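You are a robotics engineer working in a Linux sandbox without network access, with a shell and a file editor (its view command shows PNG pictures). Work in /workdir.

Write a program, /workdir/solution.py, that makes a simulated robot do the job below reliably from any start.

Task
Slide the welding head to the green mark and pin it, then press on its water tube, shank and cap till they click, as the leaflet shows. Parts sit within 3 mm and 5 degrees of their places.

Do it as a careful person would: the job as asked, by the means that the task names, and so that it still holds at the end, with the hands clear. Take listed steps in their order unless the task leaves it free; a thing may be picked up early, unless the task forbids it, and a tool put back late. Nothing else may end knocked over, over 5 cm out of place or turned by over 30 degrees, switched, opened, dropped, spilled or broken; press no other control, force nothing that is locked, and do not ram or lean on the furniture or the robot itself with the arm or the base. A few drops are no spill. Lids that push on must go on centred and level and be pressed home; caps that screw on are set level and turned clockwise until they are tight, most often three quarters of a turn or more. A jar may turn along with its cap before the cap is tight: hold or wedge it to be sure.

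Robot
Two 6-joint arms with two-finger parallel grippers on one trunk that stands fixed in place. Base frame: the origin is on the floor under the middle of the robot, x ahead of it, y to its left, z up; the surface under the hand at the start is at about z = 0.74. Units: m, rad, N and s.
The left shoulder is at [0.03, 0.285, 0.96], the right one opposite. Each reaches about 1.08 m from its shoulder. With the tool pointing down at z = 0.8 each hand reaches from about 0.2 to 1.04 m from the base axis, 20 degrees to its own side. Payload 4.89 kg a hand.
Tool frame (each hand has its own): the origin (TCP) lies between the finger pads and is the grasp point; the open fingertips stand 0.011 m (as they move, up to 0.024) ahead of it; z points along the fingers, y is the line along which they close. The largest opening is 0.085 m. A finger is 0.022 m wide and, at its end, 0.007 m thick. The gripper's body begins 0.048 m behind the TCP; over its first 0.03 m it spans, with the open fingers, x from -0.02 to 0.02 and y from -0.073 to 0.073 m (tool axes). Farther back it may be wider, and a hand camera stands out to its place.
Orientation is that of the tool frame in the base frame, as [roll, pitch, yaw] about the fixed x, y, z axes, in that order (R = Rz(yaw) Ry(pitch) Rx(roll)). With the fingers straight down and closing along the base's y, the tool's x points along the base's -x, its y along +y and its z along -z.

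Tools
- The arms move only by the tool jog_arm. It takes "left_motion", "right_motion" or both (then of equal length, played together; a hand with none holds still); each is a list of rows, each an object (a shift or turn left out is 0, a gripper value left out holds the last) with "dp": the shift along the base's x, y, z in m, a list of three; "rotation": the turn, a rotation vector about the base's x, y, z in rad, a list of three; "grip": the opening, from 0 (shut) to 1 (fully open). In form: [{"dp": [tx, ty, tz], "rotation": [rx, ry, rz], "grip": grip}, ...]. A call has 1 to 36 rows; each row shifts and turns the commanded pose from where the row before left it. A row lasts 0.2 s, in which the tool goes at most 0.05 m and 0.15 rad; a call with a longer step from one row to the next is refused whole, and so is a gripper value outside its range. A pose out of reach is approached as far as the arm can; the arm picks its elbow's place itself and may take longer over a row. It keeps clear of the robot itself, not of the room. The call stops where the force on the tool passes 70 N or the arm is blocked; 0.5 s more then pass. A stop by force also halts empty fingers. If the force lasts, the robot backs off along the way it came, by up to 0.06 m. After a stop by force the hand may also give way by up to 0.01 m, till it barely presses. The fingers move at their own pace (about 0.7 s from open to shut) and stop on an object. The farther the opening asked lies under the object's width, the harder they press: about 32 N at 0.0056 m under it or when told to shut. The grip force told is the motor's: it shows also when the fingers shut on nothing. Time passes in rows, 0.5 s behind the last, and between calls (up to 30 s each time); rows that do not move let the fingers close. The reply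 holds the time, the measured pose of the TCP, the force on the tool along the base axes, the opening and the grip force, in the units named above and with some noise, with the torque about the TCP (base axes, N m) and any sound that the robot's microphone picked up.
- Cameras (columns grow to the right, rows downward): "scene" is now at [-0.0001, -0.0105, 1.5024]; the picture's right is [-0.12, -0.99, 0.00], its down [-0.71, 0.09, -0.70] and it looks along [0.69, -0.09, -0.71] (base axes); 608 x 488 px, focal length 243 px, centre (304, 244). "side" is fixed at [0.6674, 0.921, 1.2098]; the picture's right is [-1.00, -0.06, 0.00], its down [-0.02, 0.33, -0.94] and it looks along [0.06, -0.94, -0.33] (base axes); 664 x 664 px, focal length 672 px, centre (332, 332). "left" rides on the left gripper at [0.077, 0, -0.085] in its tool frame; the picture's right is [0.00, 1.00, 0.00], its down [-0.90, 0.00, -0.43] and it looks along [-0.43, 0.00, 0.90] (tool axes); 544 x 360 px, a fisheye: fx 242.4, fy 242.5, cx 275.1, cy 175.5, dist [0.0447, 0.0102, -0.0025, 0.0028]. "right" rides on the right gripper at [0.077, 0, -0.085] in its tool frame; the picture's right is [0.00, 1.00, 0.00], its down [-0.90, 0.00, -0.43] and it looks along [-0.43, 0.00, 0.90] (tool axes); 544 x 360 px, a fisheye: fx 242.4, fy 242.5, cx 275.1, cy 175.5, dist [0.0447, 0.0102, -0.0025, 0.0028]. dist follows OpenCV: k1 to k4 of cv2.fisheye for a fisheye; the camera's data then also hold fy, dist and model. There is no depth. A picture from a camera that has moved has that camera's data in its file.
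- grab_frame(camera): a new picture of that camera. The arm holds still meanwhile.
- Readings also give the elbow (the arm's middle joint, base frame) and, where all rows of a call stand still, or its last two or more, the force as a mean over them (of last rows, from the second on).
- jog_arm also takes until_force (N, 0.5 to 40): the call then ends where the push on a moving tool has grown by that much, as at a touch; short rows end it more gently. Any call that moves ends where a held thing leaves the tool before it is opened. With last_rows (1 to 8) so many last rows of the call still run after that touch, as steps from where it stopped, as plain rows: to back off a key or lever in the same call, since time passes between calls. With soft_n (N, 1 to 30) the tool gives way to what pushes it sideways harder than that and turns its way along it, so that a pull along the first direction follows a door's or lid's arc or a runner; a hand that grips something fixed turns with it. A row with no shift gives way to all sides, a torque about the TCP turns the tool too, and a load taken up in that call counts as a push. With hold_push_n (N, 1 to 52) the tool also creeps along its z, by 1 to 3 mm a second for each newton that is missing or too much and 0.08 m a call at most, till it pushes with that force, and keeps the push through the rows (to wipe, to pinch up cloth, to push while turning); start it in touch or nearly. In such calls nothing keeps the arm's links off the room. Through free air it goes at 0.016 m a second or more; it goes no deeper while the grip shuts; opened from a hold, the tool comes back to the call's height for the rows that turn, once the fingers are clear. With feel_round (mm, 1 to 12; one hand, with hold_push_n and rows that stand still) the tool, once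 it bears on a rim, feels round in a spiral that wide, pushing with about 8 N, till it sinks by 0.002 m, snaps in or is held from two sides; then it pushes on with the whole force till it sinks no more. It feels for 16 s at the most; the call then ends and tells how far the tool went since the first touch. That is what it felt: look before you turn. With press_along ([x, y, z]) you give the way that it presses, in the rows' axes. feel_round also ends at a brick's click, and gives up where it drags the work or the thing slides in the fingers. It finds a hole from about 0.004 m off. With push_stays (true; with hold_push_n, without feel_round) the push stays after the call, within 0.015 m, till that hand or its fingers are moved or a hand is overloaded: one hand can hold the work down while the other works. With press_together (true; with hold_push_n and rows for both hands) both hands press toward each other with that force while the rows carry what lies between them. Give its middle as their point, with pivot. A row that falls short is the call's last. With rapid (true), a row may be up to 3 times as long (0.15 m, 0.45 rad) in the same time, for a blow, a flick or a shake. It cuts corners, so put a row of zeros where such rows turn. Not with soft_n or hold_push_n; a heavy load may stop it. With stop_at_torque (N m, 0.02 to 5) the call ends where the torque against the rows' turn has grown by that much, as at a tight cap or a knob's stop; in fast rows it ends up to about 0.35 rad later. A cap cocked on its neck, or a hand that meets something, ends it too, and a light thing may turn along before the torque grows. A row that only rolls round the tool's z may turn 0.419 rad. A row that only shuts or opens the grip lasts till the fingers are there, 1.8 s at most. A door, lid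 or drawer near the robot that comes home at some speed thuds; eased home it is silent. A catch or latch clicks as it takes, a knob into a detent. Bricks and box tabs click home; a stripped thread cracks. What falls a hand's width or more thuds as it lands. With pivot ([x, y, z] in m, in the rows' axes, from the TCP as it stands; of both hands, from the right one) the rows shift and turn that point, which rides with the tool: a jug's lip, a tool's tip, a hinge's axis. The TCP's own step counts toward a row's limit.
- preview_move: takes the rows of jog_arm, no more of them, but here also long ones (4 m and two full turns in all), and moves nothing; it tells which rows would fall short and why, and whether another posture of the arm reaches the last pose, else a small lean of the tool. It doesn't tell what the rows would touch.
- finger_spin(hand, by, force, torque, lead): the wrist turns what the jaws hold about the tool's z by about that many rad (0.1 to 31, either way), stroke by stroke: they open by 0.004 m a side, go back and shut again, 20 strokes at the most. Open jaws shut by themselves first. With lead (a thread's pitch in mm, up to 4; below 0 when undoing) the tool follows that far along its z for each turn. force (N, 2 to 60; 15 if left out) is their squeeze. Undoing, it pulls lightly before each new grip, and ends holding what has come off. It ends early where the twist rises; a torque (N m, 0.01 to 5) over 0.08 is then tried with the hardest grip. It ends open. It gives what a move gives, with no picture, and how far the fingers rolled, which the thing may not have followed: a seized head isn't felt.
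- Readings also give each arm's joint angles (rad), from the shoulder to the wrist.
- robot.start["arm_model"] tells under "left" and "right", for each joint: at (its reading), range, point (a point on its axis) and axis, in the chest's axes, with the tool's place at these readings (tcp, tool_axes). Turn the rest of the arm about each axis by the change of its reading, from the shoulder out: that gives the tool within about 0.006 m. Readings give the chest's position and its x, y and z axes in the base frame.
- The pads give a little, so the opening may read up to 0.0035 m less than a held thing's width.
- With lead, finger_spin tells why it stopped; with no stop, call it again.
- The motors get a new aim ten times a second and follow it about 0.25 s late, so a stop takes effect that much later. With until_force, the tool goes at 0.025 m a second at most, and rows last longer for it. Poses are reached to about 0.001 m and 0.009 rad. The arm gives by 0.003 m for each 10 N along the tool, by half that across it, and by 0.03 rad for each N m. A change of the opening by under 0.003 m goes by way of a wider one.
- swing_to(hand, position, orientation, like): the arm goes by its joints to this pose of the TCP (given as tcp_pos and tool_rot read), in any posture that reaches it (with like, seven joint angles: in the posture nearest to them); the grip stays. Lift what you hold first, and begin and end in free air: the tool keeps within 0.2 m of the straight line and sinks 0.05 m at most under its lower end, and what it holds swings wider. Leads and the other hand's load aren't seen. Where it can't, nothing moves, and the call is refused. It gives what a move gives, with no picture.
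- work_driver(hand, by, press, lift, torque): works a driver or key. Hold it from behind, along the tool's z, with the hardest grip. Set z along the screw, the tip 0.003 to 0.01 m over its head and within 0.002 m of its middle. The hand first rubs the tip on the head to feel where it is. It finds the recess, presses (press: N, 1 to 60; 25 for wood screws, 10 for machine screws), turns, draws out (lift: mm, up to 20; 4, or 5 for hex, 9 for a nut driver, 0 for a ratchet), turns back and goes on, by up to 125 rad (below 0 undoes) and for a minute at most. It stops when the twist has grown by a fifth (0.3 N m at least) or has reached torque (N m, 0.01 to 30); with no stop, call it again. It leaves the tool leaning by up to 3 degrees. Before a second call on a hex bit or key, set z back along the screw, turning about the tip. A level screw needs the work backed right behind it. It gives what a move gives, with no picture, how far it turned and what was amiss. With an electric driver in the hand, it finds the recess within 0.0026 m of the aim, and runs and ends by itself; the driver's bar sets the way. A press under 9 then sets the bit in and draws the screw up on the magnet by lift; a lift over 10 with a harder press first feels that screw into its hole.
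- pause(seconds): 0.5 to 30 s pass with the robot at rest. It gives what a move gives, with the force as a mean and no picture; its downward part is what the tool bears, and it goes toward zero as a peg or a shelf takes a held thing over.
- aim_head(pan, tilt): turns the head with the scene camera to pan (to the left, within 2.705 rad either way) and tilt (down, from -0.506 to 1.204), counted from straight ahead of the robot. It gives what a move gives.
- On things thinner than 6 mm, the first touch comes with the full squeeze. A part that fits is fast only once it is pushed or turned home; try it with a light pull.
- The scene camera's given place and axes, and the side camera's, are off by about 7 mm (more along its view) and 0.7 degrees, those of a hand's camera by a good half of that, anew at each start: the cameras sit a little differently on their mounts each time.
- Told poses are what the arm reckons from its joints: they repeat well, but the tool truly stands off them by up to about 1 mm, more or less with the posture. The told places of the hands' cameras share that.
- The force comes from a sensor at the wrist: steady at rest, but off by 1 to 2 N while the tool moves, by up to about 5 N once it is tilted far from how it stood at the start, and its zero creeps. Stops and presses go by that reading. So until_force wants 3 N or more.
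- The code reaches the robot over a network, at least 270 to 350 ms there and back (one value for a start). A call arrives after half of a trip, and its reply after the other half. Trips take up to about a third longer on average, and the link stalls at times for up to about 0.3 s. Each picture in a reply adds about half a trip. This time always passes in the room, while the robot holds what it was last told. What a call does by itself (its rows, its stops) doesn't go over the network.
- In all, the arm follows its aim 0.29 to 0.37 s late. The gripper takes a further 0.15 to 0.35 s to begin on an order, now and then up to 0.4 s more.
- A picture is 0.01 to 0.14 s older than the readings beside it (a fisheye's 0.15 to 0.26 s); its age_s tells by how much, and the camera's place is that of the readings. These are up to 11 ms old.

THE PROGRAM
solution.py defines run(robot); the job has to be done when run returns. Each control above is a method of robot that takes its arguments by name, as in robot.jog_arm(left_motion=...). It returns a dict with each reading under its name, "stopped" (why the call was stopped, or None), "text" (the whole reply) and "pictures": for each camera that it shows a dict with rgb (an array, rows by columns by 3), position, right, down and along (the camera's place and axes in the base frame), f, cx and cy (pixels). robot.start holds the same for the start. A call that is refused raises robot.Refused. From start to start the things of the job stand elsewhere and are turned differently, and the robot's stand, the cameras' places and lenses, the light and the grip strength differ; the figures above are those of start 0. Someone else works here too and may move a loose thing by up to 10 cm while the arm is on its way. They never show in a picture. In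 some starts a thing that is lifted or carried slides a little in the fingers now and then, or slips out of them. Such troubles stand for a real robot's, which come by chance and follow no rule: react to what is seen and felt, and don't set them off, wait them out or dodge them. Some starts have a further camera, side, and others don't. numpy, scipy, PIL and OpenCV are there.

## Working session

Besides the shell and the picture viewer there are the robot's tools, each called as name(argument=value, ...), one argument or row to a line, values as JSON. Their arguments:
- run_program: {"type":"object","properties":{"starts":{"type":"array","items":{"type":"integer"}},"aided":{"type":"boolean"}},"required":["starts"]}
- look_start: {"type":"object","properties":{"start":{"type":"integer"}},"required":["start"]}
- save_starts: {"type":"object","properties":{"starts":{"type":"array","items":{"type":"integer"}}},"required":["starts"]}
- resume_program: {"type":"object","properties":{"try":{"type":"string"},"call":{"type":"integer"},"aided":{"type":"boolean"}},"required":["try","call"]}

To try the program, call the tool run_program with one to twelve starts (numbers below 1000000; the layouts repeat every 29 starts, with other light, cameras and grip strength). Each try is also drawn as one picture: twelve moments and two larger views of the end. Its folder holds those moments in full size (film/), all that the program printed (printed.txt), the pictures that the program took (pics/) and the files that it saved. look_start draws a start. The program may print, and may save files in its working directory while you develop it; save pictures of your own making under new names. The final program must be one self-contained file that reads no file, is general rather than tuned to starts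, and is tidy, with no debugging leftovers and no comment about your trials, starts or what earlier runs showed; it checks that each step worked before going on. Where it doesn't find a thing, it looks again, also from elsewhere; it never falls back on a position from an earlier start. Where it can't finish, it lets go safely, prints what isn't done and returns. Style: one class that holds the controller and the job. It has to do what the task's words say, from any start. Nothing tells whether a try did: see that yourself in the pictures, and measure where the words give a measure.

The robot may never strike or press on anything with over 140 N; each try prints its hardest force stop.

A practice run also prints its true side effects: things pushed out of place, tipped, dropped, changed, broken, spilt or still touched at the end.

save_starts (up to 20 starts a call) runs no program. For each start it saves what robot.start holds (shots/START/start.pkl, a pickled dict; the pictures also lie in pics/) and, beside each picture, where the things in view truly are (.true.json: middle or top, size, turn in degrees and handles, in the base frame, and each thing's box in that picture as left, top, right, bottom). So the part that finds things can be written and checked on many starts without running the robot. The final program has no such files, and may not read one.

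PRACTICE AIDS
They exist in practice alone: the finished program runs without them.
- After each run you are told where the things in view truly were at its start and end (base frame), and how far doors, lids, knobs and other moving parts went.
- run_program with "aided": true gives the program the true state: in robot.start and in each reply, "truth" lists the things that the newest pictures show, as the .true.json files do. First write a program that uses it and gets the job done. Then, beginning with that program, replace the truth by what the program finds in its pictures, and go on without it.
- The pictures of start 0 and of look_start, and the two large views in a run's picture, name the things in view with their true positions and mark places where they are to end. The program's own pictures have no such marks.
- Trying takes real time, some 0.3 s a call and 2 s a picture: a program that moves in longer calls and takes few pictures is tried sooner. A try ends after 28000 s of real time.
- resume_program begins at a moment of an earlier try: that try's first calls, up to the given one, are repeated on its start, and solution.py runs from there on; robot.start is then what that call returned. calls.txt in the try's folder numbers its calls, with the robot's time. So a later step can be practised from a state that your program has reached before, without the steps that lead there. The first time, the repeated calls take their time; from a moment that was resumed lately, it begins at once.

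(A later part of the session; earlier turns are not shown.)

```bash
cd /workdir/dev; sed -n 420,860p job.py
```

```text
        for turn, tilt, back in changes[np.argsort(np.abs(changes) @ [1, 1.5, 0.5], kind="stable")]:
            angles = heading + turn * DEG, lean + tilt * DEG
            axes = self.attitude(*angles)
            eye = target - axes @ self.camera_along * (distance + back * MM)
            pose = np.r_[eye - axes @ self.camera_place, angles]
            if (self.clearance([pose], hand, solids, self.bench + self.CLUTTER - 0.015) > 0.015
                    and self.in_sight(eye, target, sight)):
                if self.travel(pose, self.FULL_OPENING):
                    return self.take()
                tries += 1
                if tries == 4:
                    break
        return None

    # ---------------------------------------------------------------- pictures

    def take(self, camera="right"):
        return self.view(self.call("grab_frame", camera=camera)["pictures"][camera], camera)

    def view(self, picture, camera):
        """A picture with its colours evened out on the bench's green and sorted into soft maps."""
        rgb = picture["rgb"].astype(np.float32)
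        soft = cv2.GaussianBlur(rgb, (0, 0), 0.7)
        green = (soft[..., 1] > 0.535 * (soft[..., 0] + soft[..., 2])) & (soft.min(axis=2) > 45) & (soft[..., 1] < 250)
        green &= soft[..., 1] > 0.99 * np.maximum(soft[..., 0], soft[..., 2])
        if green.sum() > 2000:
            gain = (self.BENCH_COLOUR / np.median(soft[green], axis=0)).astype(np.float32)
            rgb, soft = rgb * gain, soft * gain
        r, g, b = np.moveaxis(soft, 2, 0)
        total = r + g + b + 25

        def ramp(value, low, high):
            return np.clip((value - low) / (high - low), 0, 1)

        warm, yellow = ramp((r - b) / total, 0.05, 0.16), (g - b) / np.maximum(r - b, 1)
        blue = ramp((b - r) / total, 0.09, 0.2)
        greenness = (2 * g - r - b) / total
        bench = ramp(greenness, 0.045, 0.095) * (1 - warm) * (1 - blue)
        plain = (1 - bench) * (1 - warm) * (1 - blue)
        maps = {"warm": warm, "blue": blue, "bench": bench, "steel": (1 - bench) * (1 - warm),
                "red": ramp((r - g) / total, 0.08, 0.24) * ramp(yellow, 0.3, 0.18),
                "copper": warm * ramp(yellow, 0.17, 0.28) * ramp(yellow, 0.8, 0.64),
                "brass": warm * ramp(yellow, 0.52, 0.66), "mark": ramp(greenness, 0.14, 0.3) * (1 - warm),
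                "pale": plain * ramp(total, 380, 470), "grey": plain * ramp(total, 130, 190) * ramp(total, 620, 520),
                "dark": (1 - warm) * ramp(total, 300, 200)}
        maps["hex"] = maps["copper"]
        left, _, right = np.linalg.svd(np.array([picture[key] for key in ("right", "down", "along")], float))
        view = SimpleNamespace(
            rgb=rgb, maps=maps, told=(np.array(picture["position"], float), left @ right), camera=camera,
            focal=np.array([picture["f"], picture.get("fy", picture["f"])]), tool=self.tool("right"),
            centre=np.array([picture["cx"], picture["cy"]]), dist=picture.get("dist"), screws={},
            free=(cv2.erode(soft.max(axis=2), np.ones((3, 3))) > 6).astype(np.float32))
        self.aim(view, self.mount if camera == "right" else np.zeros(6))
        if camera == "right":
            spheres = self.hand_spheres(self.opening())[:-2]
            centres = view.tool[0] + spheres[:, :3] @ view.tool[1].T
            radii = view.focal[0] * spheres[:, 3] / np.linalg.norm(centres - view.eye, axis=1)
            for pixel, radius in zip(self.project(view, centres), radii):
                cv2.circle(view.free, tuple(int(v) for v in pixel), int(radius + 2), 0, -1)
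        return view

    @staticmethod
    def aim(view, mount):
        eye, axes = view.told
        view.eye, view.axes = eye + mount[:3] @ axes, Rotation.from_rotvec(mount[3:]).as_matrix() @ axes

    @staticmethod
    def project(view, points):
        local = (points - view.eye) @ view.axes.T
        if view.dist is None:
            scale = 1 / np.maximum(local[..., 2], 1e-3)
        else:
            radius = np.hypot(local[..., 0], local[..., 1]) + 1e-9
            angle = np.minimum(np.arctan2(radius, local[..., 2]), 1.6)
            scale = angle * np.polyval([*view.dist[::-1], 1], angle ** 2) / radius
        return local[..., :2] * scale[..., None] * view.focal + view.centre

    @classmethod
    def rays(cls, view, pixels):
        flat = (np.asarray(pixels, float) - view.centre) / view.focal
        if view.dist is not None:
            angle = radius = np.linalg.norm(flat, axis=-1, keepdims=True) + 1e-9
            for _ in range(6):
                angle = radius / np.polyval([*view.dist[::-1], 1], angle ** 2)
            flat = flat / radius * np.tan(np.minimum(angle, 1.5))
        return cls.unit(np.concatenate([flat, np.ones_like(flat[..., :1])], axis=-1) @ view.axes)

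    def on_level(self, view, pixel, height):
        """Where the ray through a pixel meets a level plane, or None."""
        ray = self.rays(view, pixel)
        return view.eye + ray * (height - view.eye[2]) / ray[2] if ray[2] < -0.05 else None

    @staticmethod
    def sample(image, pixels):
        """Values between the pixels; 0 outside the picture."""
        flat = pixels.reshape(-1, 2).astype(np.float32)
        padded = np.vstack([flat, np.zeros((-len(flat) % 1024 or 1024, 2), np.float32)]).reshape(-1, 1024, 2)
        values = cv2.remap(image, padded, None, cv2.INTER_LINEAR, borderMode=cv2.BORDER_CONSTANT)
        return values.reshape(-1, *image.shape[2:])[:len(flat)].reshape(pixels.shape[:-1] + image.shape[2:])

    @staticmethod
    def blobs(mask, least):
        """Centres of the mask's patches, the largest first."""
        _, _, stats, centres = cv2.connectedComponentsWithStats(mask.astype(np.uint8))
        areas = stats[1:, cv2.CC_STAT_AREA]
        return [centres[1 + index] for index in np.argsort(-areas) if areas[index] >= least]

    def edges(self, view, pixels, normals, window, inside=None):
        """The strongest edge across each pixel along its normal: (shift in pixels, strength)."""
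        steps = np.arange(-window - 0.5, window + 0.51, 0.5)
        line = pixels[:, None] + normals[:, None] * steps[:, None]
        across = normals[:, None]
        change = self.sample(view.rgb, line + 0.75 * across) - self.sample(view.rgb, line - 0.75 * across)
        if inside is None:
            slope = vote = np.maximum(change.sum(axis=2), 0) / np.sqrt(3)
        else:
            slope = np.linalg.norm(change, axis=2)
            vote = slope * (0.2 + inside(line - 1.5 * across)) * (1.2 - inside(line + 1.5 * across))
        vote = vote * np.exp(-0.5 * (steps / (window + 1)) ** 2)
        rows = np.arange(len(pixels))
        best = vote[:, 1:-1].argmax(axis=1) + 1
        for _ in range(2):
            best = np.clip(best + np.argmax([slope[rows, best + k] for k in (-1, 0, 1)], axis=0) - 1, 1, len(steps) - 2)
        before, peak, after = (slope[rows, best + k] for k in (-1, 0, 1))
        shift = steps[best] + 0.25 * (after - before) / np.maximum(2 * peak - before - after, 1e-3)
        return shift, np.where(peak >= np.maximum(before, after), peak, 0)

    # ---------------------------------------------------------------- slide, holder and leaflet

    def match(self, views, groups, frames):
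        """How well coloured points (points in mm, colour) fit the views when set at each frame."""
        cos, sin = np.cos(frames[:, 3:]), np.sin(frames[:, 3:])
        scores = []
        for points, colour in groups:
            x, y, z = points.T * MM
            world = frames[:, None, :3] + np.stack([cos * x - sin * y, sin * x + cos * y, 0 * cos + z], axis=2)
            hits = seen = 0
            for view in views:
                pixels = self.project(view, world)
                hits = hits + self.sample(view.maps[colour] * view.free, pixels).sum(axis=1)
                seen = seen + self.sample(view.free, pixels).sum(axis=1)
            scores.append(hits / np.maximum(seen, 0.7 * len(points)))
        return np.mean(scores, axis=0)

    def best_frame(self, views, groups, guess, shift, turn, steps):
        """Searches on ever finer grids round a guess; returns (score, frame)."""
        shift_steps, turn_steps = steps
        for _ in range(5):
            along = np.linspace(-shift, shift, 2 * shift_steps + 1)
            frames = guess + self.grid(along, along, [0], np.linspace(-turn, turn, 2 * turn_steps + 1))
            scores = np.concatenate([self.match(views, groups, frames[first:first + 3000])
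                                     for first in range(0, len(frames), 3000)])
            guess = frames[scores > scores.max() - 1e-4].mean(axis=0) if shift < 0.02 else frames[scores.argmax()]
            shift, turn, shift_steps, turn_steps = 1.2 * shift / shift_steps, 1.2 * turn / turn_steps, 3, 3
        return scores.max(), guess

    def slide_groups(self, offset):
        ride = np.array([0, offset / MM, 0])
        ring = np.array([(16 * np.cos(a), 16 * np.sin(a), 81) for a in np.arange(8) * np.pi / 4])
        return [(np.vstack([self.grid([-33], range(-30, 31, 15), [39]), self.grid(range(-5, 36, 10), [-53, -40], [39])])
                 + ride, "blue"),
                (np.vstack([ring, self.grid([-6, 6], [30, 42, 54], [76])]) + ride, "warm"),
                (self.grid([48], [-9, 9], range(90, 150, 14)), "warm"),
                (np.vstack([self.grid([-62], range(-100, 250, 30), [8]), self.grid(range(-45, 46, 15), [-123], [8])]),
                 "pale"),
                (np.vstack([self.grid([-76], range(-120, 261, 38), [0]), self.grid(range(-60, 61, 20), [-141], [0])]),
                 "bench"),
                (np.vstack([self.grid([-6, 6], [119, 131], [142]), self.grid([-28, 28], [102, 150], [108])]) + ride,
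                 "dark")]

    def spot_slide(self, view):
        """Finds the slide by its colours in one view; returns (score, frame, carriage offset)."""
        best = (0, None, None)
        for pixel in self.blobs(view.maps["blue"] * view.free > 0.6, 25)[:8]:
            point = self.on_level(view, pixel, self.BENCH_Z + 0.04)
            if point is not None and 0.25 < point[0] < 1.25 and abs(point[1]) < 0.65:
                guess = np.array([point[0], point[1] - 0.04, self.BENCH_Z, 0])
                score, frame = self.best_frame([view], self.slide_groups(self.offset), guess, 0.09, 40 * DEG, (9, 5))
                best = max(best, (score, frame, self.offset), key=lambda found: found[0])
        if best[1] is not None:
            for offset in np.arange(-0.03, 0.081, 0.01):
                score, frame = self.best_frame([view], self.slide_groups(offset), best[1], 0.03, 4 * DEG, (5, 2))
                best = max(best, (score - 0.01, frame, offset), key=lambda found: found[0])
        return best

    def screw_points(self, slide, offset):
        return self.place(slide, self.SCREWS[:, :3] + np.outer(self.SCREWS[:, 4], [0, offset / MM, 0]))

    def spot_screws(self, view, window):
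        """Notes in the view the pixel of each dark screw head that shows within the window of its expected place."""
        circle = np.array([(np.cos(a), np.sin(a), 0) for a in np.arange(20) * np.pi / 10])
        shifts = self.grid(*[np.arange(-window, window + 0.1, 0.5)] * 2)
        grey, solids = view.rgb.mean(axis=2), self.obstacles()
        view.screws = {}
        for index, (centre, radius) in enumerate(zip(self.screw_points(self.slide, self.offset), self.SCREWS[:, 3])):
            pixel = self.project(view, centre)
            rim = self.project(view, centre + circle * radius * MM) - pixel
            if np.linalg.norm(rim, axis=1).min() < 1.6 or not self.in_sight(view.eye, centre, solids):
                continue
            inner, outer = (self.sample(grey, pixel + shifts[:, None] + rim * size) for size in (0.65, 1.45))
            scores = outer.mean(axis=1) - inner.mean(axis=1) - outer.std(axis=1) - inner.std(axis=1)
            found = pixel + shifts[scores.argmax()]
            if scores.max() < 20 or self.sample(view.free, found + 1.5 * rim).min() < 0.9:
                continue
            tangent = np.roll(rim, -1, axis=0) - np.roll(rim, 1, axis=0)
            normals = self.unit(tangent[:, ::-1] * [1, -1])
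            normals *= np.sign((normals * rim).sum())
            shift, strength = self.edges(view, found + rim, normals, 1.5)
            good = strength > 15
            if good.sum() >= 16:
                system = np.column_stack([normals, np.ones(len(rim))])[good]
                change = np.linalg.lstsq(system, shift[good], rcond=None)[0]
                if np.std(system @ change - shift[good]) < 0.35 and abs(change[2]) < 0.9:
                    view.screws[index] = found + change[:2]

    def fit_slide(self, views, calibrate):
        """Fits the slide and its carriage to the noted screws, and with calibrate the camera's seat on the hand too."""
        start = np.r_[np.zeros(6) if calibrate else self.mount, self.slide, self.offset]
        if calibrate:
            start[8] = self.BENCH_Z
            spread = np.r_[[4 * MM] * 3, [0.4 * DEG] * 3, 0.05, 0.05, 0.6 * MM, 5 * DEG, 0.02]
        else:
            spread = np.r_[[1e-6] * 6, 1.5 * MM, 1.5 * MM, 0.4 * MM, 0.05 * DEG, 0.02]

        def misses(change):
            values = start + change * spread
            points, errors = self.screw_points(values[6:10], values[10]), []
            for view in views:
                self.aim(view, values[:6])
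                errors += [self.project(view, points[index]) - pixel for index, pixel in view.screws.items()]
            return np.ravel(errors)

        def cost(change):
            errors = misses(change) / 0.3
            return np.r_[errors / (1 + (errors / 2) ** 2) ** 0.25, change]

        change = least_squares(cost, np.zeros(len(start)), x_scale="jac").x
        values, errors = start + change * spread, misses(change)
        self.mount, self.slide, self.offset = values[:6], values[6:10], values[10]
        return np.median(np.abs(errors)) if len(errors) else np.inf

    def spot_mark(self, views):
        """Where the green mark lies along the slide, or None."""
        patch = self.grid(np.arange(-8, 8.1, 0.5), np.arange(-40, 40.1, 0.5), [0])
        found = []
        for view in views:
            pixels = self.project(view, self.place(self.slide, patch + self.MARK))
            weights = self.sample(view.maps["mark"] * view.free, pixels)
            if weights.sum() > 120:
                found.append(weights @ patch[:, 1] / weights.sum() * MM)
        return np.median(found) if found else None

    def spot_holder(self, views, guess, shift):
        length, width, height = self.HOLDER
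        top = np.vstack([self.grid(np.linspace(4 - length, length - 4, 9), [4 - width, width - 4], [height]),
                         self.grid([4 - length, length - 4], [-10, 10], [height])])
        around = np.vstack([self.grid(np.linspace(-length, length, 7), [-width - 4, width + 4], [0, height]),
                            self.grid([-length - 4, length + 4], [-20, 0, 20], [0, height])])
        beyond = around[1::2] * [1.15, 1.43, 0.4]
        groups = [(top, "grey"), (top, "grey"), (around, "bench"), (beyond, "bench")]
        return self.best_frame(views, groups, np.r_[guess[:2], self.bench, 0], shift, 80 * DEG, (int(shift / 0.012), 4))

    def spot_leaflet(self, views):
        half = self.LEAFLET_WIDTH / 2
        rise = np.array([np.sin(self.LEAFLET_LEAN), 0, np.cos(self.LEAFLET_LEAN)])

        def face(across, up):
            return np.array([rise * h + [0, y, 0] for y in across for h in up])

        across = np.linspace(10 - half, half - 10, 12)
        groups = [(face(across, [7]), "pale"), (face([7 - half, half - 7], range(10, 130, 20)), "pale"),
                  (face(across[1:-1], [50, 110]), "pale"), (face(across, [-12]), "bench"),
                  (face([-half - 14, half + 14], range(0, 100, 20)), "bench")]
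        guess = np.r_[self.place(self.slide, [220, 200, 0]), self.slide[3]]
        return self.best_frame(views, groups, guess, 0.18, 30 * DEG, (12, 6))

    # ---------------------------------------------------------------- parts in pictures

    def limb(self, name, foot, axis, eye, spacing=2.0):
        """The part's outline as seen from the eye: points, outward normals and their colours."""
        outline = self.PARTS[name].outline
        height, radius = np.array([row[:2] for row in outline], float).T * MM
        level = (eye - foot) @ axis
        toward = eye - foot - level * axis
        distance = np.linalg.norm(toward) + 1e-9
        basis = np.array([toward / distance, np.cross(axis, toward / distance), axis])
        local_eye = np.array([distance, 0, level])
        outward, upward = self.unit(np.column_stack([np.diff(height), -np.diff(radius)])).T
        points, normals, colours = [], [], []
        for k in range(len(outline) - 1):
            cos = (outward[k] * radius[k] - upward[k] * (level - height[k])) / (outward[k] * distance + 1e-12)
            if abs(cos) < 1:
                count = max(1, int((height[k + 1] - height[k]) / (spacing * MM)))
                for share, sin in product((np.arange(count) + 0.5) / count, np.sqrt(1 - cos ** 2) * np.array([-1, 1])):
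                    r, h = (values[k] + share * (values[k + 1] - values[k]) for values in (radius, height))
                    points.append((r * cos, r * sin, h))
                    normals.append((outward[k] * cos, outward[k] * sin, upward[k]))
                    colours.append(outline[k][2])
            if k > 0 and outward[k - 1] * upward[k] > upward[k - 1] * outward[k]:
                count = max(8, int(2 * np.pi * radius[k] / (spacing * MM)))
                angles = (np.arange(count) + 0.5) * 2 * np.pi / count
                radial = np.column_stack([np.cos(angles), np.sin(angles), 0 * angles])
                ring = radial * radius[k] + UP * height[k]
                faces = [radial * outward[j] + UP * upward[j] for j in (k - 1, k)]
                lower, upper = ((face * (local_eye - ring)).sum(axis=1) for face in faces)
                rim = lower * upper < 0
                points += list(ring[rim])
                normals += list(self.unit(faces[0] * np.abs(upper)[:, None] + faces[1] * np.abs(lower)[:, None])[rim])
                colours += [outline[k][2]] * rim.sum()
        points, normals = np.array(points), np.array(normals)
        beside = points + 0.8 * MM * normals
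        ray = beside[:, None] + self.unit(local_eye - beside)[:, None] * np.arange(-0.08, 0.08, 0.002)[:, None]
        solid = np.interp(ray[..., 2], height[1:-1], radius[1:-1], left=-1, right=-1)
        bare = ~(np.hypot(ray[..., 0], ray[..., 1]) < solid).any(axis=1)
        return foot + points[bare] @ basis, normals[bare] @ basis, np.array(colours)[bare]

    def colour_at(self, view, colours, pixels):
        values = np.zeros(pixels.shape[:-1], np.float32)
        for colour in set(colours):
            values[colours == colour] = self.sample(view.maps[colour], pixels[colours == colour])
        return values

    def open_to_view(self, view, name):
        """How far each pixel sees, up to 1 m; 0 on the gripper and on the slide's own warm colours."""
        rows, columns = view.free.shape
        rays = self.rays(view, np.dstack(np.meshgrid(np.arange(0.5, columns, 2), np.arange(0.5, rows, 2))))
        sight = np.ones(rays.shape[:2])
        for centre, axes, half, _ in self.blocks():
            origin, along = (view.eye - centre) @ axes, rays @ axes + 1e-12
            near, far = ((side * np.sign(along) * half - origin) / along for side in (-1, 1))
            near, far = near.max(axis=2), far.min(axis=2)
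            sight = np.where((0 < near) & (near < far), np.minimum(sight, near + 0.002), sight)
        mask = view.free * cv2.resize(sight.astype(np.float32), (columns, rows), interpolation=cv2.INTER_NEAREST)
        corners = self.grid([-1, 0, 1], [-1, 0, 1], np.linspace(-1, 1, 5))
        warm = self.slide_solids(["post", "socket", "arm", "housing"] + ["hoses"] * (name == "pin"))
        warm += self.fitted_solids()
        for centre, axes, half, is_round in warm:
            local = corners.copy()
            if is_round:
                local[:, :2] = 1.08 * self.unit(local[:, :2])
            self.blank(mask, view, centre + (local * (half + 1.5 * MM)) @ axes.T)
        return mask

    def blank(self, mask, view, points):
        cv2.fillConvexPoly(mask, cv2.convexHull(np.round(self.project(view, points)).astype(np.int32)), 0)

    def likeness(self, name, foot, axis, views, masks, shifts=np.zeros((1, 3))):
        """For each shift of the pose, how well the part's outline parts its colour from the rest, from 0 to 1."""
        hits, seen, most = 0, 0, 0
        for view, mask in zip(views, masks):
            if np.abs(self.project(view, foot) - view.centre).max() > 330:
                continue
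            points, normals, colours = self.limb(name, foot, axis, view.eye, 3.0)
            shown = points[:, 2] > self.hidden_up_to(name, foot, axis)
            points, normals, colours = points[shown, None] + shifts, normals[shown, None], colours[shown]
            gap = min(1.8 * np.linalg.norm(foot - view.eye) / view.focal[0], 2.5 * MM)
            inner, outer = (self.project(view, points + side * gap * normals) for side in (-1, 1.3))
            sight = np.minimum(self.sample(mask, inner), self.sample(mask, outer))
            worth = np.where(colours == "steel", 0.4, 1)
            weight = (sight > np.linalg.norm(points - view.eye, axis=2)) * worth[:, None]
            contrast = self.colour_at(view, colours, inner) - self.colour_at(view, colours, outer)
            whole = worth.sum() + 1e-6
            hits, seen = hits + (weight * contrast).sum(axis=0) / whole, seen + weight.sum(axis=0) / whole
            most = np.maximum(most, weight.sum(axis=0) / whole)
        return np.zeros(len(shifts)) + hits / np.maximum(seen, 1e-6) * np.minimum(most / 0.75, 1)

    def in_holder(self, foot, axis):
        if self.holder is None or abs(axis[2]) < 0.6:
            return False
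        local = (foot - self.holder[:3]) @ self.turn(self.holder[3]) / MM
        return abs(local[0]) < self.HOLDER[0] and abs(local[1]) < 16 and local[2] < self.HOLDER[2] - 5

    def on_seat(self, name, foot, axis):
        shift = foot - self.seat(name)
        return axis[2] > 0.7 and np.linalg.norm(shift[:2]) < 0.012 and abs(shift[2]) < 0.02

    def hidden_up_to(self, name, foot, axis):
        """The height up to which a part is sunk in its seat or in the holder."""
        if self.on_seat(name, foot, axis):
            return self.seat(name)[2] + self.PARTS[name].sunk * MM
        return self.bench + (self.HOLDER[2] + 4) * MM if self.in_holder(foot, axis) else -np.inf

    def support(self, point):
        """The height of whatever a part would rest on at this point."""
        tops = [centre[2] + half[2] for centre, axes, half, is_round in self.fixed_solids() if axes[2, 2] > 0.99
                and self.distances(np.r_[point[:2], centre[2]][None], [(centre, axes, half, is_round)])[0] < 0]
        return max([self.bench] + tops)

    def rest_height(self, name, tilt):
        """How high the part's middle is over the surface that it rests on."""
        part = self.PARTS[name]
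        return max(radius * (0.9 if colour == "hex" else 1) * np.sin(tilt) - (height - part.middle) * np.cos(tilt)
                   for height, radius, colour in part.outline) * MM

    def resting_poses(self, name, view, pixel):
        """Ways the part could stand or lie with its coloured middle on the ray through the pixel."""
        part = self.PARTS[name]
        length, middle = part.outline[-1][0] * MM, part.middle * MM
        stances = [(self.direction(heading * DEG, tilt * DEG), self.rest_height(name, tilt * DEG))
                   for tilt in part.rests for heading in range(0, 360, 15 if 0 < tilt < 180 else 360)]
        poses, supports = [], {}
        for level in self.bench + np.array([0, 8, 22, 25, 39.5]) * MM:
            for axis, height in stances:
                point = self.on_level(view, pixel, level + height)
                if point is not None:
                    if (level, height) not in supports:
                        supports[level, height] = [self.support(point + shift) for shift in
                                                   self.grid([-0.006, 0.006], [-0.006, 0.006], [0])]
                    if np.abs(np.array(supports[level, height]) - level).min() < 0.002:
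                        poses.append((point - middle * axis, axis))
        floor = self.bench + self.HOLDER_FLOOR * MM
        point = self.on_level(view, pixel, floor + max(middle, (length + 0.019) / 2))
        if point is not None and self.in_holder(np.r_[point[:2], floor], UP):
            poses.append((np.r_[point[:2], floor], UP))
        return poses

    def masks_for(self, name, views):
        """Where in each view a loose part is to be looked for."""
        masks = [self.open_to_view(view, name) for view in views]
        if name == "cap" and "shank" in self.loose:
            for view, mask in zip(views, masks):
                points, normals, _ = self.limb("shank", *self.loose["shank"], view.eye)
                self.blank(mask, view, points + 1.5 * MM * normals)
        return masks

    def patches(self, name, view, mask, near):
        """Centres of the patches that have the part's colour and about its size."""
        part, solids, pixels = self.PARTS[name], self.fixed_solids(), []
        size = np.sqrt(part.width * min(part.outline[-1][0], 30)) * MM
        for pixel in self.blobs(view.maps[part.colour] * (mask > 0) > 0.4, 6)[:25]:
            point = self.on_level(view, pixel, self.bench + 0.03)
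            if point is None or not self.on_bench(point) or np.linalg.norm(point - view.eye) > 0.7:
                continue
            if near is not None and np.linalg.norm((point - near)[:2]) > 0.16:
                continue
            span = int(1.5 * size * view.focal[0] / np.linalg.norm(point - view.eye)) + 1
            column, row = np.round(pixel).astype(int)
            patch = view.maps[part.colour][max(row - span, 0):row + span + 1, max(column - span, 0):column + span + 1]
            over = self.on_level(view, pixel, point[2] + 0.02)
            if patch.sum() > 0.06 * span ** 2 and self.in_sight(view.eye, over, solids):
                pixels.append(pixel)
```

```bash
cd /workdir/dev; sed -n 860,1330p job.py
```

```text
                pixels.append(pixel)
        return pixels

    def stem_shows(self, foot, axis, view, mask):
        """How plainly one view shows the pin this way round: edges along the stem, and a red top or a hidden base."""
        points, normals, colours = self.limb("pin", foot, axis, view.eye)
        pixels = self.project(view, points)
        across = self.unit(self.project(view, points + 0.5 * MM * normals) - pixels)
        _, strength = self.edges(view, pixels, across, 1.5, lambda line: 0.5)
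        stem = (colours == "steel") & (self.sample(mask, pixels) > np.linalg.norm(points - view.eye, axis=1))
        score = 0.7 * (strength[stem] > 20).sum() / max((colours == "steel").sum(), 20)
        facing = self.unit(view.eye - foot - 0.04 * axis) @ axis
        face = self.grid([-0.002, 0.002], [-0.002, 0.002], [0.052 if facing > 0 else 0.027])
        pixels = self.project(view, foot + face @ self.frame_along(axis).T)
        if abs(facing) > 0.35 and self.sample(mask, pixels).min() > np.linalg.norm(foot + 0.04 * axis - view.eye):
            score += facing * (self.sample(view.maps["red"], pixels).mean() - 0.5)
        return score

    def end_for_end(self, name, foot, axis, views, masks):
        """Tells whether the part is the pin and lies the other way round, which its head alone does not show."""
        if name != "pin":
            return False
        this_way, other_way = (sum(self.stem_shows(*pose, view, mask) for view, mask in zip(views, masks))
                               for pose in ((foot, axis), self.reverse(name, foot, axis)))
        return other_way > this_way + 0.15

    def judged(self, name, foot, axis, views, masks, give):
        """A guessed pose refined and scored, lower where it runs into the bench or a block: (score, foot, axis)."""
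        (foot, axis), share = self.refine_part(name, foot, axis, views, masks, give)
        if self.end_for_end(name, foot, axis, views, masks):
            (foot, axis), share = self.refine_part(name, *self.reverse(name, foot, axis), views, masks, give=4)
        score = self.likeness(name, foot, axis, views, masks)[0] + 0.4 * (share - 0.8) + 0.05 * (axis[2] > 0.98)
        if self.hidden_up_to(name, foot, axis) < self.bench:
            score -= 0.05 * max(self.overlap(name, foot, axis, self.blocks()) / MM - 3, 0)
        return score, foot, axis

    def spot_part(self, name, views, near=None):
        """Poses in which a loose part may stand or lie in these views, as (score, foot, axis), the best first."""
        masks = self.masks_for(name, views)
        reach = np.linspace(-1, 1, 7) * np.clip(self.PARTS[name].outline[-1][0] * 0.15, 4, 9) * MM
        shifts, guesses, found = self.grid(reach, reach, [0]), [], []
        for view, mask in zip(views, masks):
            for pixel in self.patches(name, view, mask, near):
                for foot, axis in self.resting_poses(name, view, pixel):
                    scores = self.likeness(name, foot, axis, [view], [mask], shifts)
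                    guesses.append((scores.max() + 0.1 * (axis[2] > 0.9), foot + shifts[scores.argmax()], axis))
        for _, foot, axis in sorted(guesses, key=lambda entry: -entry[0])[:10]:
            foot = foot + shifts[self.likeness(name, foot, axis, views, masks, shifts).argmax()]
            found.append(self.judged(name, foot, axis, views, masks, give=1))
        return sorted((entry for entry in found if entry[0] > 0.42), key=lambda entry: -entry[0])

    def lumps(self, name, views, masks, near):
        """The two largest lumps of space round a place that have the part's colour from several sides, as points."""
        steps, votes = np.arange(-0.09, 0.091, 0.002), 0
        cells = np.stack(np.meshgrid(near[0] + steps, near[1] + steps, self.bench + np.arange(0.002, 0.11, 0.002)), -1)
        for view, mask in zip(views, masks):
            pixels = self.project(view, cells)
            seen = self.sample(mask, pixels) > np.linalg.norm(cells - view.eye, axis=-1)
            votes = votes + seen * np.where(self.sample(view.maps[self.PARTS[name].colour], pixels) > 0.3, 1, -1)
        weights = np.maximum(votes - 1, 0) ** 2
        labels, count = ndimage.label(ndimage.binary_dilation(weights))
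        sums = ndimage.sum(weights, labels, range(1, count + 1))
        return [np.repeat(cells[labels == index + 1], weights[labels == index + 1], axis=0)
                for index in np.argsort(-sums)[:2] if sums[index] > 25]

    def spot_propped(self, name, views, near):
        """Like spot_part, from two views or more, for a part that leans on something at any height and slope."""
        part, masks, found = self.PARTS[name], self.masks_for(name, views), []
        local = self.grid([-2.5, 0, 2.5], [-2.5, 0, 2.5], np.linspace(-0.24, 0.24, 9) * part.outline[-1][0]) * MM
        lumps = self.lumps(name, views, masks, near)
        points = np.vstack(lumps or [near])
        points = points[::len(points) // 300 + 1]

        def unexplained(foot, axis):
            return 0.6 * np.mean(self.distances(points, self.part_solids(name, foot, axis)) > 0.005)

        for lump in lumps + [points] * (len(lumps) > 1):
            guesses = []
            for heading, tilt in self.grid(range(0, 360, 12), range(6, 91 if name == "tube" else 175, 12)) * DEG:
                axis = self.direction(heading, tilt)
                foot, shifts = lump.mean(axis=0) - part.middle * MM * axis, local @ self.frame_along(axis).T
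                scores = self.likeness(name, foot, axis, views, masks, shifts)
                foot = foot + shifts[scores.argmax()]
                guesses.append((scores.max() - unexplained(foot, axis), foot, axis))
            best = sorted(guesses, key=lambda entry: -entry[0])[:4]
            found += [self.judged(name, foot, axis, views, masks, give=4) for _, foot, axis in best]
        return [(score - 0.05 - unexplained(foot, axis), foot, axis) for score, foot, axis in found if score > 0.5]

    def on_bench(self, point):
        x, y, _ = (point - self.slide[:3]) @ self.turn(self.slide[3])
        return abs(x) < 0.55 and abs(y) < 0.75 and point[0] > 0.2

    def fit_outline(self, name, pose_of, count, views, masks, windows):
        """Fits a pose, a function of count numbers of unit spread, to the part's edges; returns (pose, share found)."""
        values, share = np.zeros(count + 1), 0.0
        for window in windows:
            foot, axis = pose_of(values)
            marks, total = [], 1e-6
            for view, mask in zip(views, masks):
                points, normals, colours = self.limb(name, foot, axis, view.eye)
                pixels = self.project(view, points)
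                across = self.unit(self.project(view, points + 0.5 * MM * normals) - pixels)
                shift, strength = self.edges(view, pixels, across, window,
                                             lambda line: self.colour_at(view, colours, line))
                usable = (colours != "hex") & (self.sample(mask, pixels) > np.linalg.norm(points - view.eye, axis=1))
                usable &= points[:, 2] > self.hidden_up_to(name, foot, axis)
                good = usable & (strength > np.where(colours == "steel", 28, 14))
                total += (usable & (good | (colours != "steel"))).sum()
                weight = np.minimum(strength / 40, 1) * np.where(colours == "steel", 0.5, 1)
                marks.append((view, (points - foot)[good], (pixels + shift[:, None] * across)[good], across[good],
                              weight[good]))

            def misses(trial):
                new_foot, new_axis = pose_of(trial)
                turn = Rotation.from_rotvec(np.cross(axis, new_axis)).as_matrix()
                return np.concatenate([((self.project(view, new_foot + local @ turn.T) - edge) * across).sum(axis=1)
                                       for view, local, edge, across, _ in marks]) + 0.25 * trial[-1]

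            def cost(trial):
                errors = misses(trial) / (0.3 * window)
                return np.r_[errors / (1 + errors ** 2) ** 0.35 * weights * 0.3 * window / 0.6, trial]

            weights = np.concatenate([mark[-1] for mark in marks])
            if len(weights) < 8:
                return pose_of(values), 0.0
            values = least_squares(cost, values, max_nfev=12).x
            share = np.exp(-0.5 * misses(values) ** 2).sum() / total
        return pose_of(values), share

    def refine_part(self, name, foot, axis, views, masks, give):
        """Fits a resting part; give is how uncertain its height and slope are: (pose, share of its edges found)."""
        if abs(axis[2]) > 0.98:
            lean = (2.5 * give if self.in_holder(foot, axis) else 0.1) * DEG
            pivot, rise, turns = 0.0, 0.3 * MM, np.array([[1.0, 0, 0], [0, 1, 0]]) * lean
        else:
            slope = self.unit(np.cross(UP, axis)) * 3 * give * DEG
            pivot, rise, turns = self.PARTS[name].middle * MM, give * MM, np.array([UP * 10 * DEG, slope])

        def pose_of(values):
            new_axis = Rotation.from_rotvec(values[3:5] @ turns).apply(axis)
            return foot + pivot * (axis - new_axis) + values[:3] * [5 * MM, 5 * MM, rise], new_axis

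        return self.fit_outline(name, pose_of, 5, views, masks, (4, 2.5, 1.5))

    def agreement(self, name, foot, axis, views, masks):
        """The likeness that the part reaches in two views at least, or in the only one."""
        scores = sorted(self.likeness(name, foot, axis, [view], [mask])[0] for view, mask in zip(views, masks))
        return scores[-2:][0]

    def fit_in_hand(self, view, slid, spread):
        """Fits the held part from a guess of how far it slid; spread is (along, across, tilt): (foot, axis, share)."""
        (name, foot, axis), (tcp, axes) = self.held, view.tool
        length = self.PARTS[name].outline[-1][0] * MM
        pivot = foot + axis * np.clip(([0, 0, 0.012] - foot) @ axis, 0, 0.6 * length if name == "cap" else length)
        along, across, tilt = np.multiply(spread, [MM, MM, DEG])

        def pose_of(values):
            turn = Rotation.from_rotvec([values[4] * 0.4 * DEG, values[3] * tilt, 0])
            shift = (values[0] * along - slid * MM) * axis + values[1] * across * np.cross(axis, [0, 1, 0])
            new_foot = pivot + turn.apply(foot + shift - pivot) + [0, values[2] * 0.6 * MM, 0]
            return tcp + axes @ new_foot, axes @ turn.apply(axis)

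        windows = (3, 1.5) if along < MM else (6, 3, 1.5)
        (new_foot, new_axis), share = self.fit_outline(name, pose_of, 5, [view], [view.free], windows)
        return (new_foot - tcp) @ axes, self.unit(new_axis @ axes * [1, 0, 1]), share

    # ---------------------------------------------------------------- looking round

    def find_slide(self):
        """Finds the slide from afar, then measures it and the right camera's seat on the hand from close by."""
        pictures = self.robot.start["pictures"]
        views = [self.view(pictures[camera], camera) for camera in ("scene", "left", "right") if camera in pictures]
        self.park_left()
        score, frame, offset = max((self.spot_slide(view) for view in views), key=lambda found: found[0])
        for pan in (0.0, -0.5, 0.5):
            if score < 0.7:
                self.call("aim_head", pan=pan, tilt=0.8)
                views.append(self.take("scene"))
                score, frame, offset = max((score, frame, offset), self.spot_slide(views[-1]), key=lambda f: f[0])
        self.require(score > 0.5, "the welding head was not found")
        self.slide, self.offset = frame, offset
        self.update_leaflet(views)
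        views, error = [], np.inf
        for heading, lean, distance in ((0, 0, 0.32), (70, 5, 0.25), (-45, 10, 0.25), (20, 25, 0.22), (100, 10, 0.27),
                                        (-20, 0, 0.27), (45, 15, 0.27)):
            view = self.look_at(self.on_head([-10, 0, 83]), self.slide[3] + heading * DEG, lean * DEG, distance)
            if view is None:
                continue
            if not views:
                score, frame, offset = self.spot_slide(view)
                if score > 0.55 and np.linalg.norm((frame - self.slide)[:2]) < 0.1:
                    self.slide, self.offset = frame, offset
            views.append(view)
            error = self.calibrate(views)
            self.update_leaflet(views)
            if sum(len(view.screws) > 1 for view in views) >= 4 and error < 0.4:
                return views
        self.require(error < 0.6 and sum(len(view.screws) for view in views) > 8, "the slide could not be measured")
        return views

    def calibrate(self, views):
        for window in (14, 6, 2.5):
            self.guess_offset(views)
            for view in views:
                self.spot_screws(view, window)
            error = self.fit_slide(views, calibrate=True)
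        return error

    def guess_offset(self, views):
        if not any(index > 3 for view in views for index in view.screws):
            offsets = np.arange(-0.04, 0.09, 0.002)
            scores = [self.match(views, self.slide_groups(offset), self.slide[None])[0] for offset in offsets]
            self.offset = offsets[np.argmax(scores)]

    def measure_slide(self, view):
        """Measures the slide and its carriage anew in one view; tells whether both showed."""
        before = self.slide, self.offset
        for window in (6, 2.5):
            self.spot_screws(view, window)
            self.slide, self.offset = before
            error = self.fit_slide([view], calibrate=False)
        if error < 0.5 and len(view.screws) > 2 and min(view.screws) < 4 <= max(view.screws):
            return True
        self.slide, self.offset = before
        return False

    def update_leaflet(self, views):
        score, frame = self.spot_leaflet(views)
        if score > 0.6:
            self.leaflet = frame

    def update_holder(self, views, place):
        """Finds the holder near a place, or forgets one that is no longer there."""
        if self.holder is not None and np.linalg.norm((self.holder[:3] - place)[:2]) < 0.15:
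            place = self.holder[:3]
        elif self.holder is not None:
            return
        score, frame = self.spot_holder(views, place, 0.13)
        if score > 0.7:
            self.holder = frame

    def search_places(self):
        """Places that together show the whole bench, those beside the slide's free end first."""
        return self.place(self.slide, [(-110, -220, 0), (130, -220, 0), (-170, -20, 0), (190, -60, 0), (0, -420, 0),
                                       (270, -330, 0), (-230, -400, 0), (-170, 230, 0), (0, 420, 0), (120, 180, 0)])

    def overview(self, place, lean=5):
        return self.look_at(place, self.bearing(place), lean * DEG, 0.38 if lean > 0 else 0.3)

    def survey(self, views):
        """Notes where the holder and the parts seem to be."""
        places = self.search_places()[:2]
        wide = [view for view in map(self.overview, places) if view is not None]
        score, frame = self.spot_holder(wide + views[:1], places.mean(axis=0), 0.3)
        if score > 0.7:
            self.holder = frame
        for name in self.PARTS:
            found = self.spot_part(name, wide + views[:2])
            if found:
                self.loose[name] = found[0][1:]

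    def best_pose(self, name, views, place, propped):
        """The likeliest pose of a loose part round a place, as (score from 0 to 2, foot, axis), or None."""
        masks, found = self.masks_for(name, views), []
        for spot in (self.spot_part, self.spot_propped)[:1 + propped]:
            if all(entry[0] < self.PLAIN for entry in found):
                for score, foot, axis in spot(name, views, place):
                    agreement = self.agreement(name, foot, axis, views, masks)
                    found += [(score + agreement, foot, axis)] if agreement > 0.5 else []
        return max(found, key=lambda entry: entry[0], default=None)

    def inspect(self, name, place):
        """Notes all that stands round a place, from more sides unless the part plainly stands there."""
        views, best = [], None
        for sides in (((-35, 12), (35, 12)), ((0, -25), (80, -10), (-80, -10))):
            more = [self.look_at(place, self.bearing(place) + turn * DEG, lean * DEG, 0.23) for turn, lean in sides]
            propped = bool(views)
            views += [view for view in more if view is not None]
            if views:
                self.update_holder(views, place)
                best = self.best_pose(name, views, place, propped)
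            if best and best[0] > self.PLAIN and best[2][2] > 0.98:
                break
        self.loose.pop(name, None)
        for other in self.missing() if views else ():
            found = best if other == name else self.best_pose(other, views, place, False)
            if found:
                _, foot, axis = found
                backward = other == "tube" and axis[2] < 0.7 and axis[:2] @ self.tube_points[:2] < 0
                self.loose[other] = self.reverse(other, foot, axis) if backward else (foot, axis)
        return name in self.loose

    def reverse(self, name, foot, axis):
        return foot + 2 * axis * self.PARTS[name].middle * MM, -axis

    def middle(self, name, foot, axis):
        return foot + axis * self.PARTS[name].middle * MM

    def confirm(self, name, place):
        """Inspects a place, and again where the part shows well away from it."""
        for _ in range(3):
            if not self.inspect(name, place):
                return False
            place, before = self.middle(name, *self.loose[name]), place
            if np.linalg.norm(place - before) < 0.06:
                break
        return True

    def locate(self, name):
        """Finds a loose part: where it was last seen, else anywhere on the bench."""
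        if name in self.loose and (self.on_seat(name, *self.loose[name])
                                   or self.confirm(name, self.middle(name, *self.loose[name]))):
            return True
        tried = []
        for (lean, least), place in product(((5, 0.6), (-25, 0.45)), self.search_places()):
            view = self.overview(place, lean)
            for score, foot, axis in self.spot_part(name, [view]) if view is not None else []:
                point = self.middle(name, foot, axis)
                if score > least and all(np.linalg.norm(point - other) > 0.05 for other in tried):
                    tried.append(point)
                    if self.confirm(name, point):
                        return True
        return False

    # ---------------------------------------------------------------- sliding the head

    def park_left(self):
        pose = self.pose("left")
        height = max(pose[2], self.bench + 0.36)
        self.move(self.raised(pose, height - pose[2]), np.array([0.42, 0.5, height, 0, 0]), hand="left", step=0.045)

    def watch_carriage(self):
        """Measures the carriage from the side of the slide that the left hand leaves free."""
        self.keep_off = [(self.place(self.slide, [0, 150, 500]), np.eye(3), np.array([0.13, 0.13, 0.33]), True)]
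        target, seen = self.on_head([0, 10, 83]), False
        for heading, lean in ((40, 10), (20, 20), (65, 5), (90, 10)):
            view = self.look_at(target, self.slide[3] + heading * DEG, lean * DEG, 0.3)
            seen = view is not None and self.measure_slide(view)
            if view is not None and not seen:
                expected, view.screws = self.offset, {}
                self.guess_offset([view])
                seen = self.measure_slide(view)
                self.offset = self.offset if seen else expected
            if seen:
                break
        self.keep_off = []
        self.require(seen, "the welding head could not be seen")

    def at_mark(self, tolerance):
        return self.mark is not None and abs(self.offset - self.mark) < tolerance

    def slide_head(self):
        """Takes the head by its knob to the mark."""
        self.watch_carriage()
        for _ in range(4):
            if self.at_mark(0.001):
                break
            knob = np.r_[self.on_head([0, 125, 144]), self.slide[3], 0]
            self.move(self.raised(knob, 0.12), self.raised(knob, 0.035), hand="left", opening=0.05)
            if not self.move(knob, hand="left", step=0.004, until_force=8):
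                self.set_opening(0, "left")
                for lag in (0.0006, 0, 0) if 0.018 < self.opening("left") < 0.03 else ():
                    way = self.mark - self.offset + lag * np.sign(self.mark - self.offset)
                    start = self.pose("left")
                    self.move(start + np.r_[way * self.turn(self.slide[3])[:, 1], 0, 0], hand="left", step=0.004,
                              until_force=20)
                    self.offset += (self.pose("left") - start)[:3] @ self.turn(self.slide[3])[:, 1]
                    if not self.measure_slide(self.take()) or self.at_mark(0.0005):
                        break
                self.set_opening(0.05, "left")
            self.move(self.raised(self.pose("left"), 0.14), hand="left")
            if not self.measure_slide(self.take()):
                self.watch_carriage()
        self.park_left()
        self.require(self.at_mark(0.002), "the welding head would not go to the mark")

    # ---------------------------------------------------------------- planning a grip

    def seat(self, name):
        return self.on_head(self.PARTS[name].seat)

    def held_part(self):
        tcp, axes = self.tool("right")
        return tcp + axes @ self.held[1], axes @ self.held[2]

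    @staticmethod
    def upright_lean(axis):
        """The hand's lean at which a part held with this axis (tool frame) stands upright."""
        return np.arctan2(-axis[0], -axis[2])

    def holding(self, foot_in_tool, foot, heading, lean):
        """The hand's pose that brings a held part's foot to a point."""
        return np.r_[foot - self.attitude(heading, lean) @ foot_in_tool, heading, lean]

    def fitting_grip(self, name, foot, axis, heading, lean, height):
        """The grip with the fingertips across the part at this height."""
        width, axes = self.PARTS[name].width * MM, self.attitude(heading, lean)
        crossing, along = foot + axis * height * MM, axis @ axes
        edge = np.clip(0.015 * np.tan(self.upright_lean(along)), -0.008, 0.008)
        if lean < -DEG:
            floor = min(self.support(crossing), foot[2]) + 0.0007
            edge = min(edge, (crossing[2] - floor) / np.sin(-lean) - 0.011)
        tcp = crossing - axes @ [edge, 0, self.tip_reach(width)]
        return SimpleNamespace(pose=np.r_[tcp, heading, lean], width=width, span=width, height=height, direct=True)

    def lifting_grip(self, name, foot, axis, heading, lean, height, aside, depth):
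        """The grip on a point of the part's axis, across it, askew or from end to end; None if it is too shallow."""
        part, axes = self.PARTS[name], self.attitude(heading, lean)
        skew = abs(axis @ axes[:, 1])
        width = (part.outline[-1][0] if skew > 0.9 else part.width) * MM
        span = width if skew > 0.9 else (width + 0.022 * skew) / np.sqrt(1 - skew ** 2)
        point = foot + axis * height * MM
        room = point[2] - min(self.support(point), point[2] - part.width / 2 * MM) - 0.0005
        depth = min(depth, (room + aside * np.sin(lean) - 0.011 * abs(np.sin(lean))) / np.cos(lean))
        tcp = point - axes @ [aside, 0, self.tip_reach(width) - depth]
        wider = [(foot + axis * level * MM - tcp) @ axes for level, radius, _ in part.outline if radius > width / MM / 1.9]
        if depth < 0.001 or any(abs(x) < 0.014 and z < self.tip_reach(width) + 0.005 for x, _, z in wider):
            return None
        return SimpleNamespace(pose=np.r_[tcp, heading, lean], width=width, span=span, height=height, direct=False)

    def in_hand(self, name, grip, tcp, axes):
        """How a loose part will lie between the pads of a hand at this place once they have squared it up."""
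        foot, axis = self.loose[name]
        along = axis @ axes
        along = self.unit(along * ([0, 1, 0] if abs(along[1]) > 0.9 else [1, 0, 1]))
        return (foot + axis * grip.height * MM - tcp) @ axes * [1, 0, 1] - along * grip.height * MM, along

    def room_over(self, pose, opening, solids):
        """The least gap on the way straight down to a pose, with the leeway that feeling the way allows."""
        if self.arm_spheres(pose) is None:
            return -np.inf
        poses = [self.within_reach(self.raised(pose, height)) for height in (0, 0.025, 0.06)]
        return self.clearance(poses, self.hand_spheres(opening), solids) + self.leeway

    @staticmethod
    def cheapest(options, extra_cost):
        """Of options (cost, ...), the one whose cost and extra cost are least: (sum, option), or None."""
        best = (np.inf, None)
        for option in sorted(options, key=lambda entry: entry[0]):
            if option[0] >= best[0]:
                break
            best = min(best, (option[0] + extra_cost(*option[1:]), option), key=lambda entry: entry[0])
        return best if best[1] is not None else None

    @staticmethod
    def tightness(gap, enough):
        return np.inf if gap < 0.0007 else 0.01 / min(gap, enough) - 0.01 / enough

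    def plan_fitting(self, name, foot_in_tool, lean):
        """The best heading for fitting a part held so: (cost, heading), or None."""
        solids = self.slide_solids() + [solid for solid in self.obstacles(but=name)[len(self.SOLIDS):]
                                        if name == "pin" or np.linalg.norm((solid[0] - self.seat(name))[:2]) > 0.01]
        opening, best = (self.PARTS[name].width + 10) * MM, 45 if name == "pin" else 0

        def extra_cost(heading):
            pose = self.holding(foot_in_tool, self.seat(name), heading, lean)
            return self.tightness(self.room_over(pose, opening, solids), 0.006)

        plan = self.cheapest([(abs(turn - best) / 60, self.slide[3] + turn * DEG) for turn in range(-40, 111, 5)],
                             extra_cost)
        return plan and (plan[0], plan[1][1])

    def fitting_grips(self, name, foot, axis):
        """Grips that the part could be fitted from, as (cost, maker, its further arguments)."""
        ahead, tilt = self.bearing(foot), np.arccos(np.clip(axis[2], -1, 1))
        azimuth = np.arctan2(axis[1], axis[0])
        if np.sin(tilt) < 0.1:
            stances = [(turn * DEG, np.pi * (axis[2] < 0)) for turn in range(-140, 141, 10)]
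        else:
            stances = [(self.wrap(azimuth - ahead), tilt), (self.wrap(azimuth + np.pi - ahead), -tilt)]
        return [(abs(turn) / 2 + abs(lean - (50 if tilt > 1 else 20)) / 20 + 0.4 * rank,
```

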